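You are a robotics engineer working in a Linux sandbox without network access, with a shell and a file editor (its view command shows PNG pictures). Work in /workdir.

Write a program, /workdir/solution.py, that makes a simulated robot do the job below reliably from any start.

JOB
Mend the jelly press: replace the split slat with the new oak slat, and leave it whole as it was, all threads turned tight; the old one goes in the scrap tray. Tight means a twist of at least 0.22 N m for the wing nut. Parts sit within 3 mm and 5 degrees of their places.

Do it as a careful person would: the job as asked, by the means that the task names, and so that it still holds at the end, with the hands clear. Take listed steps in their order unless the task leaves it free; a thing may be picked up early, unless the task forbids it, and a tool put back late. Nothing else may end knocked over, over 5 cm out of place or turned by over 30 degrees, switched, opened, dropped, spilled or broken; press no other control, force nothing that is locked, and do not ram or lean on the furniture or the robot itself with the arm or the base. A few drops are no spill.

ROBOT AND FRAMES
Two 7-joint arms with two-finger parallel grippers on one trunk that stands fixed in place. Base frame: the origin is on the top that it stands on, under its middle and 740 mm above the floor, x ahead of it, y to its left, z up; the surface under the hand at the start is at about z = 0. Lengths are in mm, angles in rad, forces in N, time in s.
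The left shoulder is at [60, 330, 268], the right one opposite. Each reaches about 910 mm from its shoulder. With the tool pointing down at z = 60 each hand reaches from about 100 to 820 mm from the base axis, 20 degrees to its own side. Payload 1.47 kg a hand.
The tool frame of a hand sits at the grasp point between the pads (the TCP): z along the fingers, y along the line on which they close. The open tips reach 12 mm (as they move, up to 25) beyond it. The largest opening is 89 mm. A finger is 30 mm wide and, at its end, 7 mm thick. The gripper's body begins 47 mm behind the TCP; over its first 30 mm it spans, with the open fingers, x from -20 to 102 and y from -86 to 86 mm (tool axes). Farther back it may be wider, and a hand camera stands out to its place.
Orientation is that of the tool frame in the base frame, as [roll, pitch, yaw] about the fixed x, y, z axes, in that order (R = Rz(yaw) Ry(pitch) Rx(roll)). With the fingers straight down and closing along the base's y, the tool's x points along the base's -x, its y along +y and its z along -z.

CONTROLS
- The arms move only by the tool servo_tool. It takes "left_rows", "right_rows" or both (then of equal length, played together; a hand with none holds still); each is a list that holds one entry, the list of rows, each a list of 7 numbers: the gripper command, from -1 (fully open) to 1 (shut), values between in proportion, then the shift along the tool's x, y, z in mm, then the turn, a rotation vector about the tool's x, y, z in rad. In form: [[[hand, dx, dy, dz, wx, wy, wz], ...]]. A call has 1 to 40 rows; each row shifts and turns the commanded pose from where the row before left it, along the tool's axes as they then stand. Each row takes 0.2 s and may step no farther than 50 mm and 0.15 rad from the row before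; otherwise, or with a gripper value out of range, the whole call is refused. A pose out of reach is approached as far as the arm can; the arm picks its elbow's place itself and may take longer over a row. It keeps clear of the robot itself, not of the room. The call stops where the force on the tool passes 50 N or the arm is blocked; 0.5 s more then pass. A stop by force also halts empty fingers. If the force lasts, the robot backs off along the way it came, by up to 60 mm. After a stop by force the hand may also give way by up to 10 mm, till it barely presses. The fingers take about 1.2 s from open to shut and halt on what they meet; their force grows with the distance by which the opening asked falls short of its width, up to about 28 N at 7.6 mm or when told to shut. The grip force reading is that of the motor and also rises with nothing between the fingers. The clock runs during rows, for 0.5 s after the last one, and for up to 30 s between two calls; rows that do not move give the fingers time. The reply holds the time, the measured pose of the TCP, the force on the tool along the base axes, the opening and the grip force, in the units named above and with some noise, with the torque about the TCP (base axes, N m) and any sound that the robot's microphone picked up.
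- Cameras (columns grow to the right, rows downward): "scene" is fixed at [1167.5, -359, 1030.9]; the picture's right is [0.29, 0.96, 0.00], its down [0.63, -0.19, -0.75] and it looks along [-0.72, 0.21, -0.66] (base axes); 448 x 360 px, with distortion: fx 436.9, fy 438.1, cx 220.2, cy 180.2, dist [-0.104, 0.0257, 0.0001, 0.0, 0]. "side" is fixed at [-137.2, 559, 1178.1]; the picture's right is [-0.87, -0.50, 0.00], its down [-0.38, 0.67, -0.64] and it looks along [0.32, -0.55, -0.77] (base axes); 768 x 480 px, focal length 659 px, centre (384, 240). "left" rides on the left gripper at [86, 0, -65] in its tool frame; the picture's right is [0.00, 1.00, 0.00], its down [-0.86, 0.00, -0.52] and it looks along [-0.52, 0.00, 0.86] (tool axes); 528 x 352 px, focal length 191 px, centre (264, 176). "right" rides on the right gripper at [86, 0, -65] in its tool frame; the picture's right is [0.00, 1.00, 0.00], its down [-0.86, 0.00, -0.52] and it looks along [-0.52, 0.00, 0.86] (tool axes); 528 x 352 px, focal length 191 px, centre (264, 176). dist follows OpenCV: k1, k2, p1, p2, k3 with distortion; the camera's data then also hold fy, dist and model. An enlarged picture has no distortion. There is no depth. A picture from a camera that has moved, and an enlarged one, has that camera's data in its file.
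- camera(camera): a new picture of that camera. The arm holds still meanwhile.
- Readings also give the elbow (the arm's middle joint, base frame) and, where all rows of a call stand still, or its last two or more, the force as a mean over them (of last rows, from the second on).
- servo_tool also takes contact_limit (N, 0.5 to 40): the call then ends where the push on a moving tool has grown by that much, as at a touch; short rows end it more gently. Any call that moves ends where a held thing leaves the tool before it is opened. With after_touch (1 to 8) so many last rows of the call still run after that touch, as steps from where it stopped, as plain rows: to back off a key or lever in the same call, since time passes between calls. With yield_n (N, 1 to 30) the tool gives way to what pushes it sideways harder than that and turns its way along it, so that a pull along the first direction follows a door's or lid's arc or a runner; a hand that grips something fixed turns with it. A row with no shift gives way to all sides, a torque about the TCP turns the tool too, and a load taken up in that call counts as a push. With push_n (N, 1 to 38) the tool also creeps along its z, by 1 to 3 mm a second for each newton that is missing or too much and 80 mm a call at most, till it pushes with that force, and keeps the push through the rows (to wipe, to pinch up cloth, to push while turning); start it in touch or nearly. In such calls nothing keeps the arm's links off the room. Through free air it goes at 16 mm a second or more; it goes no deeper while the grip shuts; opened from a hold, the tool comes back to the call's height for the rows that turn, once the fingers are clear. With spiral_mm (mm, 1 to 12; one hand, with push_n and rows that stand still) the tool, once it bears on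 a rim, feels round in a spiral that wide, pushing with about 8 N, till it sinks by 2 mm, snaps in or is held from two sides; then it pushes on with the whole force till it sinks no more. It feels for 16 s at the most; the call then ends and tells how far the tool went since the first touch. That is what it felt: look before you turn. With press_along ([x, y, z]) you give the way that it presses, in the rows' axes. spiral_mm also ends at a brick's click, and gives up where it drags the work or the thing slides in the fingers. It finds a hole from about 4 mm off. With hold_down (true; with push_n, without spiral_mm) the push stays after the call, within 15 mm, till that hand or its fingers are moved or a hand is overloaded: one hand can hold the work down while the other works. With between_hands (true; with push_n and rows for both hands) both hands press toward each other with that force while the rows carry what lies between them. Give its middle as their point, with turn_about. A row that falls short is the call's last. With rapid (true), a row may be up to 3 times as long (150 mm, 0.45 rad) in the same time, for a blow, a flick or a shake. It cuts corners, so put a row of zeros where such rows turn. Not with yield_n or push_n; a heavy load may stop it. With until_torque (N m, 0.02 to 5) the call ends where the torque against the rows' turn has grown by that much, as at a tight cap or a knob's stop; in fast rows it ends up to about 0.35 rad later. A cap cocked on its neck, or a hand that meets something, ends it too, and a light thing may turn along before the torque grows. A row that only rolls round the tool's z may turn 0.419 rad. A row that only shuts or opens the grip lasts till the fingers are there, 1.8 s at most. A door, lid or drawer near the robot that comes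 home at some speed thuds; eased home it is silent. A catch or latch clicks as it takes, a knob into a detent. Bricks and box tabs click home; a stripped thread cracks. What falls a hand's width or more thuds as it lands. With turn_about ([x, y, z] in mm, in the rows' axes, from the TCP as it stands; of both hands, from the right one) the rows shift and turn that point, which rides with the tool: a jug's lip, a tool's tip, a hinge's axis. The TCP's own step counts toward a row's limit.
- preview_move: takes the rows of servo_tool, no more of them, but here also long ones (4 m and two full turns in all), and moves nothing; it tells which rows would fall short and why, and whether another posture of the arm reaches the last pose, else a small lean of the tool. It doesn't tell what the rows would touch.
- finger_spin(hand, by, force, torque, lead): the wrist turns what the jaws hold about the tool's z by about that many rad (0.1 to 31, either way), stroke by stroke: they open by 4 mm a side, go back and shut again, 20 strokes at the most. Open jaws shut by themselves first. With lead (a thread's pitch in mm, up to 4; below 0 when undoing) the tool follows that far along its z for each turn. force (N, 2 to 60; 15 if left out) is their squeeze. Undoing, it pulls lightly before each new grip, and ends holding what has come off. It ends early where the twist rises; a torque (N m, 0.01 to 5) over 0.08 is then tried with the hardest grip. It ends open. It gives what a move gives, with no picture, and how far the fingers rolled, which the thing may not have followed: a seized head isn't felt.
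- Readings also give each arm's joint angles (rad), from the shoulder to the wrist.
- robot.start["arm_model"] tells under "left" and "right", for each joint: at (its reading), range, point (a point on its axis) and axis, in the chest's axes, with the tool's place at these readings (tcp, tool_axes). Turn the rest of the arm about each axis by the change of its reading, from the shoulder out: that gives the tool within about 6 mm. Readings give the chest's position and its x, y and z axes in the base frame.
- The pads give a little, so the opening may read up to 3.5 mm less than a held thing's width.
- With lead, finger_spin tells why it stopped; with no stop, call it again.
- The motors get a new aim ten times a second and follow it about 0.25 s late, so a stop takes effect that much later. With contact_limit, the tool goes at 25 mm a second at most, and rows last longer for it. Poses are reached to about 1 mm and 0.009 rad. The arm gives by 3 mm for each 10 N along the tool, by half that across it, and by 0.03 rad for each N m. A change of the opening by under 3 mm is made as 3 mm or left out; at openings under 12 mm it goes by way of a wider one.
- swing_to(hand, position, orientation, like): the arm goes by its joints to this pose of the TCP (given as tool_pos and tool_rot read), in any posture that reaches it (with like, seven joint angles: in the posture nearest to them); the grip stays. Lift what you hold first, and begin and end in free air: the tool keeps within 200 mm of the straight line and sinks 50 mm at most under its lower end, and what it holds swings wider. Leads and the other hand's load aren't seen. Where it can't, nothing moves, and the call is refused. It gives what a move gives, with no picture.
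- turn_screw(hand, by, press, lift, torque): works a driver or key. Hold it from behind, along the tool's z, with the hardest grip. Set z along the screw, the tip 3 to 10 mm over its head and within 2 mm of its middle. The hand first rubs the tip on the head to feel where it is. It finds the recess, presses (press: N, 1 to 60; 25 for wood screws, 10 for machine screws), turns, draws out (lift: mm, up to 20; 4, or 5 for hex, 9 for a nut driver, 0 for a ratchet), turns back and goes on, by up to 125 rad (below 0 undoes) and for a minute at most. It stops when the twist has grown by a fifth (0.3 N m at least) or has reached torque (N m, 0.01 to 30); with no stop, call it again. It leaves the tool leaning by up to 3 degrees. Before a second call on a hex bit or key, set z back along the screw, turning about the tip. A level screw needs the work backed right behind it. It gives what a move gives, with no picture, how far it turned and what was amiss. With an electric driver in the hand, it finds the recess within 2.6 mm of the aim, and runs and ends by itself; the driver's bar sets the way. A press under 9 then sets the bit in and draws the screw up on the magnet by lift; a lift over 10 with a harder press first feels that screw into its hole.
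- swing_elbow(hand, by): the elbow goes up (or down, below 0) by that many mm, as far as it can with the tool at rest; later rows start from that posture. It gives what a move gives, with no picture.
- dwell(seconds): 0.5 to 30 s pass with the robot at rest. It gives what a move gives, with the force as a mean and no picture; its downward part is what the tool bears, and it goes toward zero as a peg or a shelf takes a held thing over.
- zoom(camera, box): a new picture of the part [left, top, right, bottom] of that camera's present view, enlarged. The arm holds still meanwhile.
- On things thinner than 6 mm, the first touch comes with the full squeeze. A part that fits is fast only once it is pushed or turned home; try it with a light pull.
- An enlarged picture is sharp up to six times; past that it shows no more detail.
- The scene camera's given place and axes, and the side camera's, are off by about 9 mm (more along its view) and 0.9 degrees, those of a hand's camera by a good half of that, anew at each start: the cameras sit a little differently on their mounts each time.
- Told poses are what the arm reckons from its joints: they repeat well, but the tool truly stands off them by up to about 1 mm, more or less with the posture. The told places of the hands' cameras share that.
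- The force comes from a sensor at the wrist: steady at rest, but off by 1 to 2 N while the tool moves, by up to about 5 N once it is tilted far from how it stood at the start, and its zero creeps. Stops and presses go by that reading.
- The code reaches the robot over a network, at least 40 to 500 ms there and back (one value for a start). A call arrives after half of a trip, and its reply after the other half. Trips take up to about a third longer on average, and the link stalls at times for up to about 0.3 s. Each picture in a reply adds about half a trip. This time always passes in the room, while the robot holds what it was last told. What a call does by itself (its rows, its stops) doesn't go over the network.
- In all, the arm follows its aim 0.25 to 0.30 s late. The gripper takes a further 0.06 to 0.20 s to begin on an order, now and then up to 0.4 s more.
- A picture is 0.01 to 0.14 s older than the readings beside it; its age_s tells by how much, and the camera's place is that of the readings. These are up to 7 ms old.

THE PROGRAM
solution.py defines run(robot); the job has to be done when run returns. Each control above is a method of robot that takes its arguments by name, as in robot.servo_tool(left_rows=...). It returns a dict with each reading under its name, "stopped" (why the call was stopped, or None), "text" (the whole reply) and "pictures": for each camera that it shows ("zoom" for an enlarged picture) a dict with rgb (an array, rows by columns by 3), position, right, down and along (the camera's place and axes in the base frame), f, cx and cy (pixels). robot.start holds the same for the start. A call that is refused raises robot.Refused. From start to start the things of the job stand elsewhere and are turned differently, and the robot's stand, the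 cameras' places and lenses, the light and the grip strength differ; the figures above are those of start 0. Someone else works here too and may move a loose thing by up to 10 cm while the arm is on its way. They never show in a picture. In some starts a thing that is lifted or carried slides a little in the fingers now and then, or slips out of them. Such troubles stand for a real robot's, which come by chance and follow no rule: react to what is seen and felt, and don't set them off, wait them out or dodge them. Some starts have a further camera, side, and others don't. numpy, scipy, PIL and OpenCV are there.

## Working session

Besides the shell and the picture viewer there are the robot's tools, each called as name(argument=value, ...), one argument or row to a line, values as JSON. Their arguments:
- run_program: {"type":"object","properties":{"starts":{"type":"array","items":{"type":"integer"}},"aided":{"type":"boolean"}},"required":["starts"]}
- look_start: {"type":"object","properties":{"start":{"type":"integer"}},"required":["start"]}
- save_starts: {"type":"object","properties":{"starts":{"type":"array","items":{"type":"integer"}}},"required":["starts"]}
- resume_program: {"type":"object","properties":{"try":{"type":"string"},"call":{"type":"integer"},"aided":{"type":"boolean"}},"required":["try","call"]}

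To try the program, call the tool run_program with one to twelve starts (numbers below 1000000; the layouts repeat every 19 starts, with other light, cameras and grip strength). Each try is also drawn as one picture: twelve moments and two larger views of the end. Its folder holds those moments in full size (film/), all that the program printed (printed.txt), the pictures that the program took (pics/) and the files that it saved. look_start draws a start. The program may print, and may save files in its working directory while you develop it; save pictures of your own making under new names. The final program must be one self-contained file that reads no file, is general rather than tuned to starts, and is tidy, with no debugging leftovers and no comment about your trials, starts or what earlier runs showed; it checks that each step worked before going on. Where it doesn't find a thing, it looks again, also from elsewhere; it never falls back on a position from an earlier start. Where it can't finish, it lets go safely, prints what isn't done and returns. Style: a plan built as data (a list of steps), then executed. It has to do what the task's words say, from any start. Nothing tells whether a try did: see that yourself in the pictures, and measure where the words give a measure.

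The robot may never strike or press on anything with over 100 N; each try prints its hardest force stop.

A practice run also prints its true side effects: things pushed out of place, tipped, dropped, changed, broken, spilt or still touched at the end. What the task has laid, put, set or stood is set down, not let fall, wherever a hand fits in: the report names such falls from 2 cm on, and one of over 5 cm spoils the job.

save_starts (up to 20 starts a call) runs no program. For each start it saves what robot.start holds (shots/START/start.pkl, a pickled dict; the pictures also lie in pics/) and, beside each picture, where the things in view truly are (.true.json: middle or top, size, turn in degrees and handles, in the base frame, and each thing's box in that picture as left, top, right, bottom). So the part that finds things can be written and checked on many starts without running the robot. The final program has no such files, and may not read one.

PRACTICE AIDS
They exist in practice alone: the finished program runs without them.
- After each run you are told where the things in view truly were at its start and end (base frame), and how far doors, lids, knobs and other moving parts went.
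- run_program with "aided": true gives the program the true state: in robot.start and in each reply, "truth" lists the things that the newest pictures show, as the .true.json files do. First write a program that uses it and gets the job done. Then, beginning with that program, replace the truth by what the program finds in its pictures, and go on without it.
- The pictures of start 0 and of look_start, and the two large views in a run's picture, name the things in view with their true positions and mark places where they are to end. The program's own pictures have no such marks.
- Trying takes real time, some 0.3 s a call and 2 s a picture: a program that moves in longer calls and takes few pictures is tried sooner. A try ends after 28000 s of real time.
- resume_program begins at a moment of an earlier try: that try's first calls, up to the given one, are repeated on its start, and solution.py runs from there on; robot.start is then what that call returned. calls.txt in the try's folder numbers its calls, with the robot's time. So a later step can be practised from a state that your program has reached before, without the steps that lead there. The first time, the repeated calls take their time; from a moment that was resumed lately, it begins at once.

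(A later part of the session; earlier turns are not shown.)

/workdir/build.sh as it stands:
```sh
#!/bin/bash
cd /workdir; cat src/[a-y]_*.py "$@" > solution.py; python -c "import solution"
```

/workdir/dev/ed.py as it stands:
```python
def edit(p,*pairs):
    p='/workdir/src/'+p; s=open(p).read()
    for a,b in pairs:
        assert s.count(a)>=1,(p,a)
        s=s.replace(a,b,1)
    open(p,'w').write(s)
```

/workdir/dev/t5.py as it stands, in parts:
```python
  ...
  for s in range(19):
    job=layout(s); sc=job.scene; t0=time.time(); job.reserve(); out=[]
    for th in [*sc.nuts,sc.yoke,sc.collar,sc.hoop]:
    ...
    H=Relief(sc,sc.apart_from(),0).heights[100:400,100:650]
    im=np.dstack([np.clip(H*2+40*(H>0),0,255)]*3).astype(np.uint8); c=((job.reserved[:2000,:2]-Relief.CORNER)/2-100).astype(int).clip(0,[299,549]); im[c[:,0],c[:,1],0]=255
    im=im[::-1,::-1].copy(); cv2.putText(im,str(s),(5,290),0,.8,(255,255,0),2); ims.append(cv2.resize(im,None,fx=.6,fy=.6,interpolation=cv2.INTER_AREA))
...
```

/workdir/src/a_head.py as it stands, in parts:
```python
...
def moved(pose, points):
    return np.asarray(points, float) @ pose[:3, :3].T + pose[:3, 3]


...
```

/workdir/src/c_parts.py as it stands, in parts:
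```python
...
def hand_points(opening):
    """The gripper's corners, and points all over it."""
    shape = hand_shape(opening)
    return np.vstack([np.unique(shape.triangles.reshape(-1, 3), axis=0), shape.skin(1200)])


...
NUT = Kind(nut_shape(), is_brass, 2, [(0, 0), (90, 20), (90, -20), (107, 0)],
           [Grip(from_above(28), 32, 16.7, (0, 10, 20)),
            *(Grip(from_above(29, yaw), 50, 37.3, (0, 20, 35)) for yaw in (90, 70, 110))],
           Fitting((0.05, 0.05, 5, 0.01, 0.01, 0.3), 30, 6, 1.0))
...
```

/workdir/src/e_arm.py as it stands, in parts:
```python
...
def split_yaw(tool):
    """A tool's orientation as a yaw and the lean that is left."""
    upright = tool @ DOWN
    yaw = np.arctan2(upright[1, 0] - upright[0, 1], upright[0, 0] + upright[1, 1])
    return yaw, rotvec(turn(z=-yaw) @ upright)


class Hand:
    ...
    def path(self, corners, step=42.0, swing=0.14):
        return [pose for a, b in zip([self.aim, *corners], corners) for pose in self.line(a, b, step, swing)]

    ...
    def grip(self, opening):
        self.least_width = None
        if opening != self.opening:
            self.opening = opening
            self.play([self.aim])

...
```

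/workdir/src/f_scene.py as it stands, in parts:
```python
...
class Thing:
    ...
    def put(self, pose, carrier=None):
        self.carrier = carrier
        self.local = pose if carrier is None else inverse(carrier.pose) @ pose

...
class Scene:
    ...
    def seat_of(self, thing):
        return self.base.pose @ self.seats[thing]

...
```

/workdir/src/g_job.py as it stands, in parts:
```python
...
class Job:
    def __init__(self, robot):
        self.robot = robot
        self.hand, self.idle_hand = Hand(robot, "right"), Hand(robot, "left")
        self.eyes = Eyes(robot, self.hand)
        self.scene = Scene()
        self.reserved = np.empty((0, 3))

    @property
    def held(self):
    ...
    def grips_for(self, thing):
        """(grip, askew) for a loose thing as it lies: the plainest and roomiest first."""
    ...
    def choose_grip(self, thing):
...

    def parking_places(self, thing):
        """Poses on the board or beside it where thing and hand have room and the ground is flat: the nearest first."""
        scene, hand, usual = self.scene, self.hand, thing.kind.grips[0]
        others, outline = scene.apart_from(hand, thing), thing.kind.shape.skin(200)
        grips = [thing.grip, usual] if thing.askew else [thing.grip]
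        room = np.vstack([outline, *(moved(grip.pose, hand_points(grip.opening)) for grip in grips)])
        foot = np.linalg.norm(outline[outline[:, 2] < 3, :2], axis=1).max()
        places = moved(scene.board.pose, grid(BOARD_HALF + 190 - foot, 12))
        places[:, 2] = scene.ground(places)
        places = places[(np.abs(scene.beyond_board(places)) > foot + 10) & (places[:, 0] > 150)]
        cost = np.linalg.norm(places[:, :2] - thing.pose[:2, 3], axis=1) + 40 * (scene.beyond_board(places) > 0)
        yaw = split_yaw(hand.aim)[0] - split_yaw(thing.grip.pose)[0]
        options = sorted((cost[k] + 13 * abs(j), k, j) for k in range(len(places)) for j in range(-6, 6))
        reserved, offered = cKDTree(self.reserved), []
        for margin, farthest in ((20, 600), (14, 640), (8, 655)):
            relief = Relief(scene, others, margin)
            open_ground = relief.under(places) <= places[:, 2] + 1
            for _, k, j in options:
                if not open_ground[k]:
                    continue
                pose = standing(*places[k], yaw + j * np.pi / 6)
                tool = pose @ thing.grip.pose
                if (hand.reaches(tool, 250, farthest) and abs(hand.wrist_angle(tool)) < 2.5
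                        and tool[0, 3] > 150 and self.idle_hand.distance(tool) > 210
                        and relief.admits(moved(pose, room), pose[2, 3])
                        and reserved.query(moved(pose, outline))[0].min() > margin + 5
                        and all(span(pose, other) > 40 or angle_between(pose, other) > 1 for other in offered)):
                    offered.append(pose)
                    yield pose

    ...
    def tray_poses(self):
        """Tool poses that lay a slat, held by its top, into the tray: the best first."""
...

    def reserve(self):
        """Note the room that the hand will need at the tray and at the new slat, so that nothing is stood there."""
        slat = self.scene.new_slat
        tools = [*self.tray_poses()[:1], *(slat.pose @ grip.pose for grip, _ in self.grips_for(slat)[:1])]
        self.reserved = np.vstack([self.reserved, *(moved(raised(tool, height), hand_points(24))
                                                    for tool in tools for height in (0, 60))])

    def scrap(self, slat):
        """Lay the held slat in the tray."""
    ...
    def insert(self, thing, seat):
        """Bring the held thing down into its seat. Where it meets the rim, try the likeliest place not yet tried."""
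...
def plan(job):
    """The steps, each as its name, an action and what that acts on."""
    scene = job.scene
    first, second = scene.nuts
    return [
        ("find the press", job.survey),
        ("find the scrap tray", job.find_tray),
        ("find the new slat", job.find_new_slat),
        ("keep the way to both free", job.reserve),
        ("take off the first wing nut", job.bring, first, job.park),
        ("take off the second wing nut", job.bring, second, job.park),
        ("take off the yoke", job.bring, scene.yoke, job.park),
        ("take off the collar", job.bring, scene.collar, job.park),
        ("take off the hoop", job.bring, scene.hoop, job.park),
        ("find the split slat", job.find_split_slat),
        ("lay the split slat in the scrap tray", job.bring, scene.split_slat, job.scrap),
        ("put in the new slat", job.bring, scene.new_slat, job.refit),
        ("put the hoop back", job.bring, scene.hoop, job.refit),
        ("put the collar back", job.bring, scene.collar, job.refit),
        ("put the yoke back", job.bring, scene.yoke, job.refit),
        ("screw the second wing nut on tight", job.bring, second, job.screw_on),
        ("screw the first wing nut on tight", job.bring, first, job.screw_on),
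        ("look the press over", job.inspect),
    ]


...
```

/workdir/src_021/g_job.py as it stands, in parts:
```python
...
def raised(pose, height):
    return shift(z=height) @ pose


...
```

View /workdir/pics/a.png

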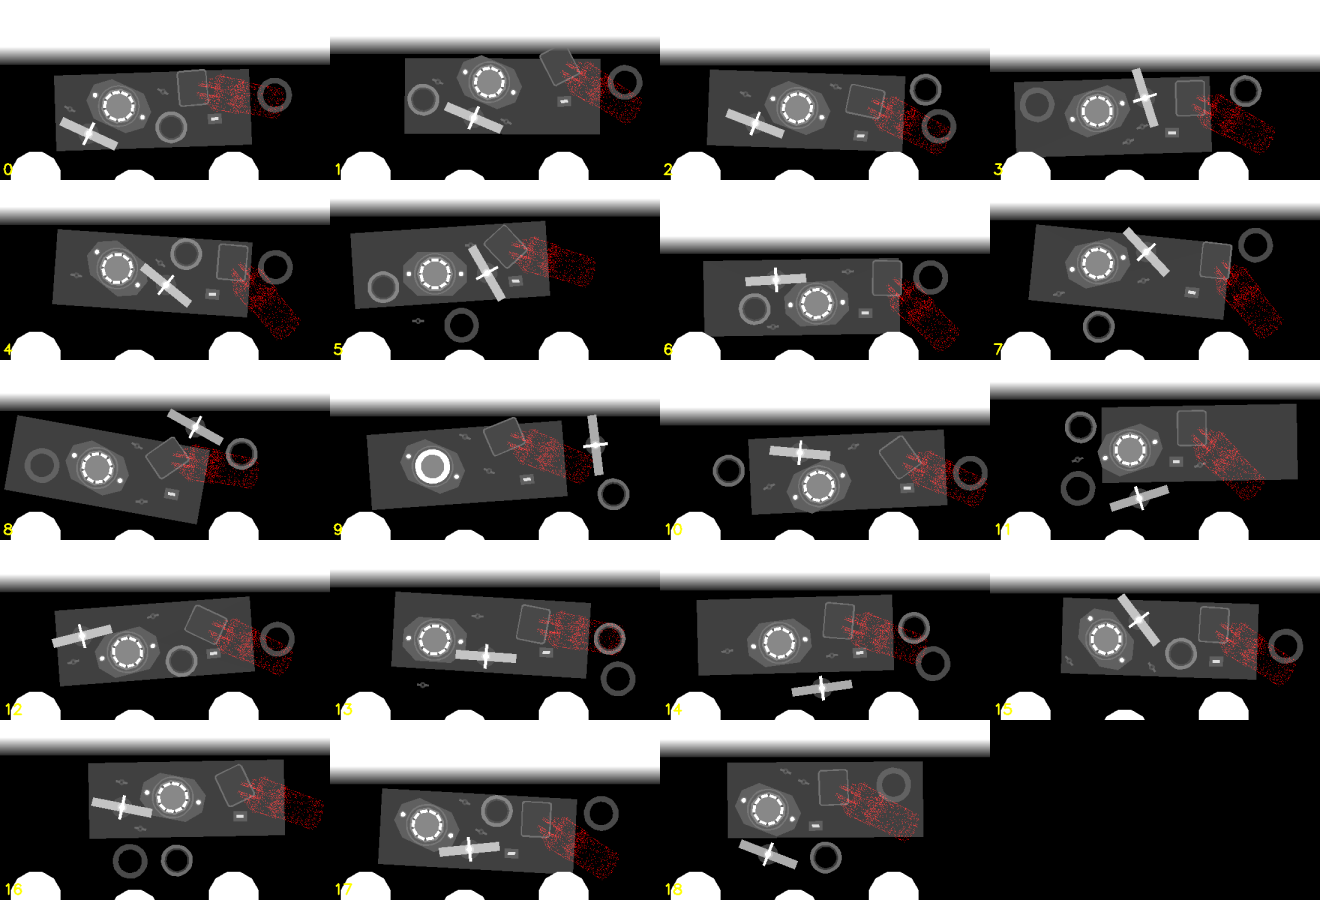

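View /workdir/pics/m_scene0.png

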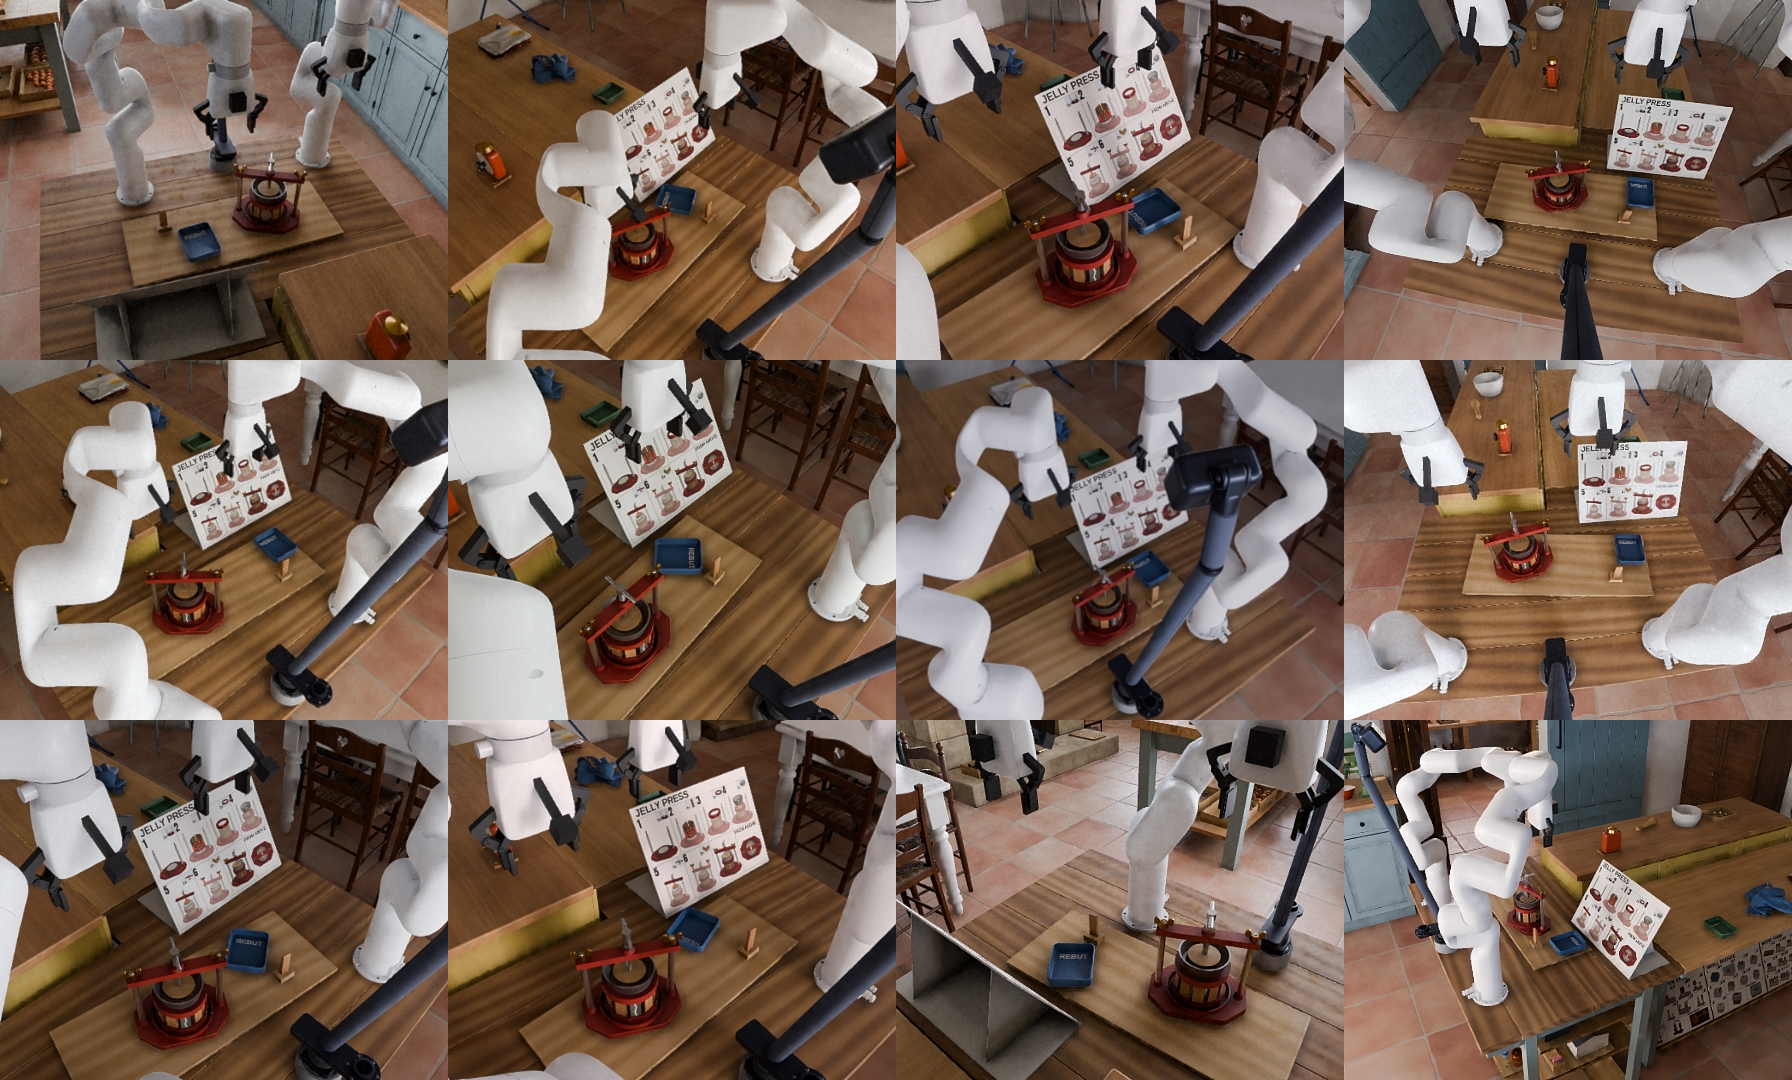

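```bash
cd /workdir && python - <<'E'
import sys; sys.path.insert(0,'dev'); from ed import edit
edit('g_job.py',
('''        self.reserved = np.empty((0, 3))

''','''
'''),
('''    def reserve(self):
        """Note the room that the hand will need at the tray and at the new slat, so that nothing is stood there."""
        slat = self.scene.new_slat
        tools = [*self.tray_poses()[:1], *(slat.pose @ grip.pose for grip, _ in self.grips_for(slat)[:1])]
        self.reserved = np.vstack([self.reserved, *(moved(raised(tool, height), hand_points(24))
                                                    for tool in tools for height in (0, 60))])

''',''),
('''    def parking_places(self, thing):''','''    def room_to_keep(self, thing):
        """Points that later steps need clear of the thing: the ways to tray and new slat, the bigger parts' places."""
        scene, slat = self.scene, self.scene.new_slat
        if slat not in scene.loose:
            return np.empty((0, 3))
        tools = [*self.tray_poses()[:1], *(slat.pose @ grip.pose for grip, _ in self.grips_for(slat)[:1])]
        room = [moved(raised(tool, height), hand_points(24)) for tool in tools for height in (0, 60)]
        parts = [scene.yoke, scene.collar, scene.hoop] if thing.kind is NUT else []
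        for part in parts:
            self.choose_grip(part)
            part.put(next(self.parking_places(part), part.pose))
            room += [part.points, moved(part.pose @ part.grip.pose, hand_points(part.grip.opening))]
        for part in parts:
            part.put(scene.seat_of(part), scene.base)
        return np.vstack([np.empty((0, 3)), *room])

    def parking_places(self, thing):'''),
('''        yaw = split_yaw(hand.aim)[0] - split_yaw(thing.grip.pose)[0]
''','''        yaw = split_yaw(thing.pose @ thing.grip.pose)[0] - split_yaw(thing.grip.pose)[0]
'''),
('''        reserved, offered = cKDTree(self.reserved), []
        for margin, farthest in ((20, 600), (14, 640), (8, 655)):''','''        kept, offered = cKDTree(self.room_to_keep(thing)), []
        for margin, farthest, gap in ((20, 600, 25), (14, 640, 22), (8, 655, 15), (6, 665, -1)):'''),
("and reserved.query(moved(pose, outline))[0].min() > margin + 5","and kept.query(moved(pose, outline))[0].min() > gap"),
('''        ("keep the way to both free", job.reserve),
''',''),
)
E
sed -i 's/job.reserve(); //; s/c=((job.reserved\[:2000,:2\]/c=((job.room_to_keep(sc.yoke)[:1300,:2]/' dev/t5.py; ./build.sh dev/z_debug.py; python dev/t5.py
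```

```text
0 [(96, 591), (109, 369), (136, 504), (189, 258), (521, 257)] tray options (2, [False, False, False, False, True, False]) 2.7s
1 [(124, 438), (100, 266), (130, 358), (183, 526), (453, 329)] tray options (3, [False, False, False, False, True, True]) 3.1s
2 [(93, 565), (113, 357), (150, 495), (432, 260), (475, 264)] tray options (5, [False, False, False, False, False, False]) 3.4s
3 [(268, 320), (97, 381), (148, 327), (499, 255), (202, 623)] tray options (4, [False, False, False, False, True, True]) 6.0s
4 [(193, 458), (109, 291), (136, 550), (166, 317), (527, 283)] tray options (7, [False, False, False, False, False, False]) 3.4s
5 [(271, 333), (150, 333), (150, 500), (178, 596), (177, 470)] tray options (3, [False, False, False, False, False, False]) 4.0s
6 [(120, 453), (104, 322), (162, 472), (196, 459), (390, 251)] tray options (6, [False, False, False, False, True, False]) 3.2s
7 [(173, 501), (105, 374), (149, 375), (179, 586), (530, 346)] tray options (7, [False, False, False, False, False, True]) 4.2s
8 [(211, 442), (202, 476), (184, 325), (406, 316), (478, 253)] tray options (4, [False, False, False, False, False, False]) 6.2s
9 [(199, 469), (147, 265), (177, 340), (511, 251), (580, 260)] tray options (4, [False, False, False, False, False, True]) 4.7s
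10 [(160, 483), (103, 329), (128, 419), (169, 444), (317, 570)] tray options (7, [False, False, False, False, True, False]) 2.3s
11 [(128, 447), (169, 252), (164, 309), (181, 512), (208, 580)] tray options (6, [False, False, False, False, False, False]) 2.7s
12 [(97, 565), (99, 430), (160, 572), (183, 282), (501, 264)] tray options (6, [False, False, False, False, False, False]) 3.9s
13 [(164, 481), (124, 500), (157, 432), (180, 304), (595, 257)] tray options (4, [False, False, False, False, False, True]) 3.7s
14 [(99, 596), (104, 290), (166, 580), (451, 258), (517, 256)] tray options (5, [False, False, False, False, False, False]) 5.0s
15 [(158, 548), (103, 344), (127, 429), (236, 259), (599, 267)] tray options (4, [False, False, False, False, False, True]) 2.8s
16 [(108, 486), (219, 286), (145, 409), (178, 557), (210, 267)] tray options (3, [False, False, False, False, True, False]) 2.7s
17 [(210, 456), (98, 330), (160, 390), (571, 252), (616, 257)] tray options (5, [False, False, False, False, True, True]) 3.7s
18 [(168, 525), (147, 315), (133, 518), (161, 467), (217, 271)] tray options (7, [False, False, False, False, True, False]) 3.1s
```

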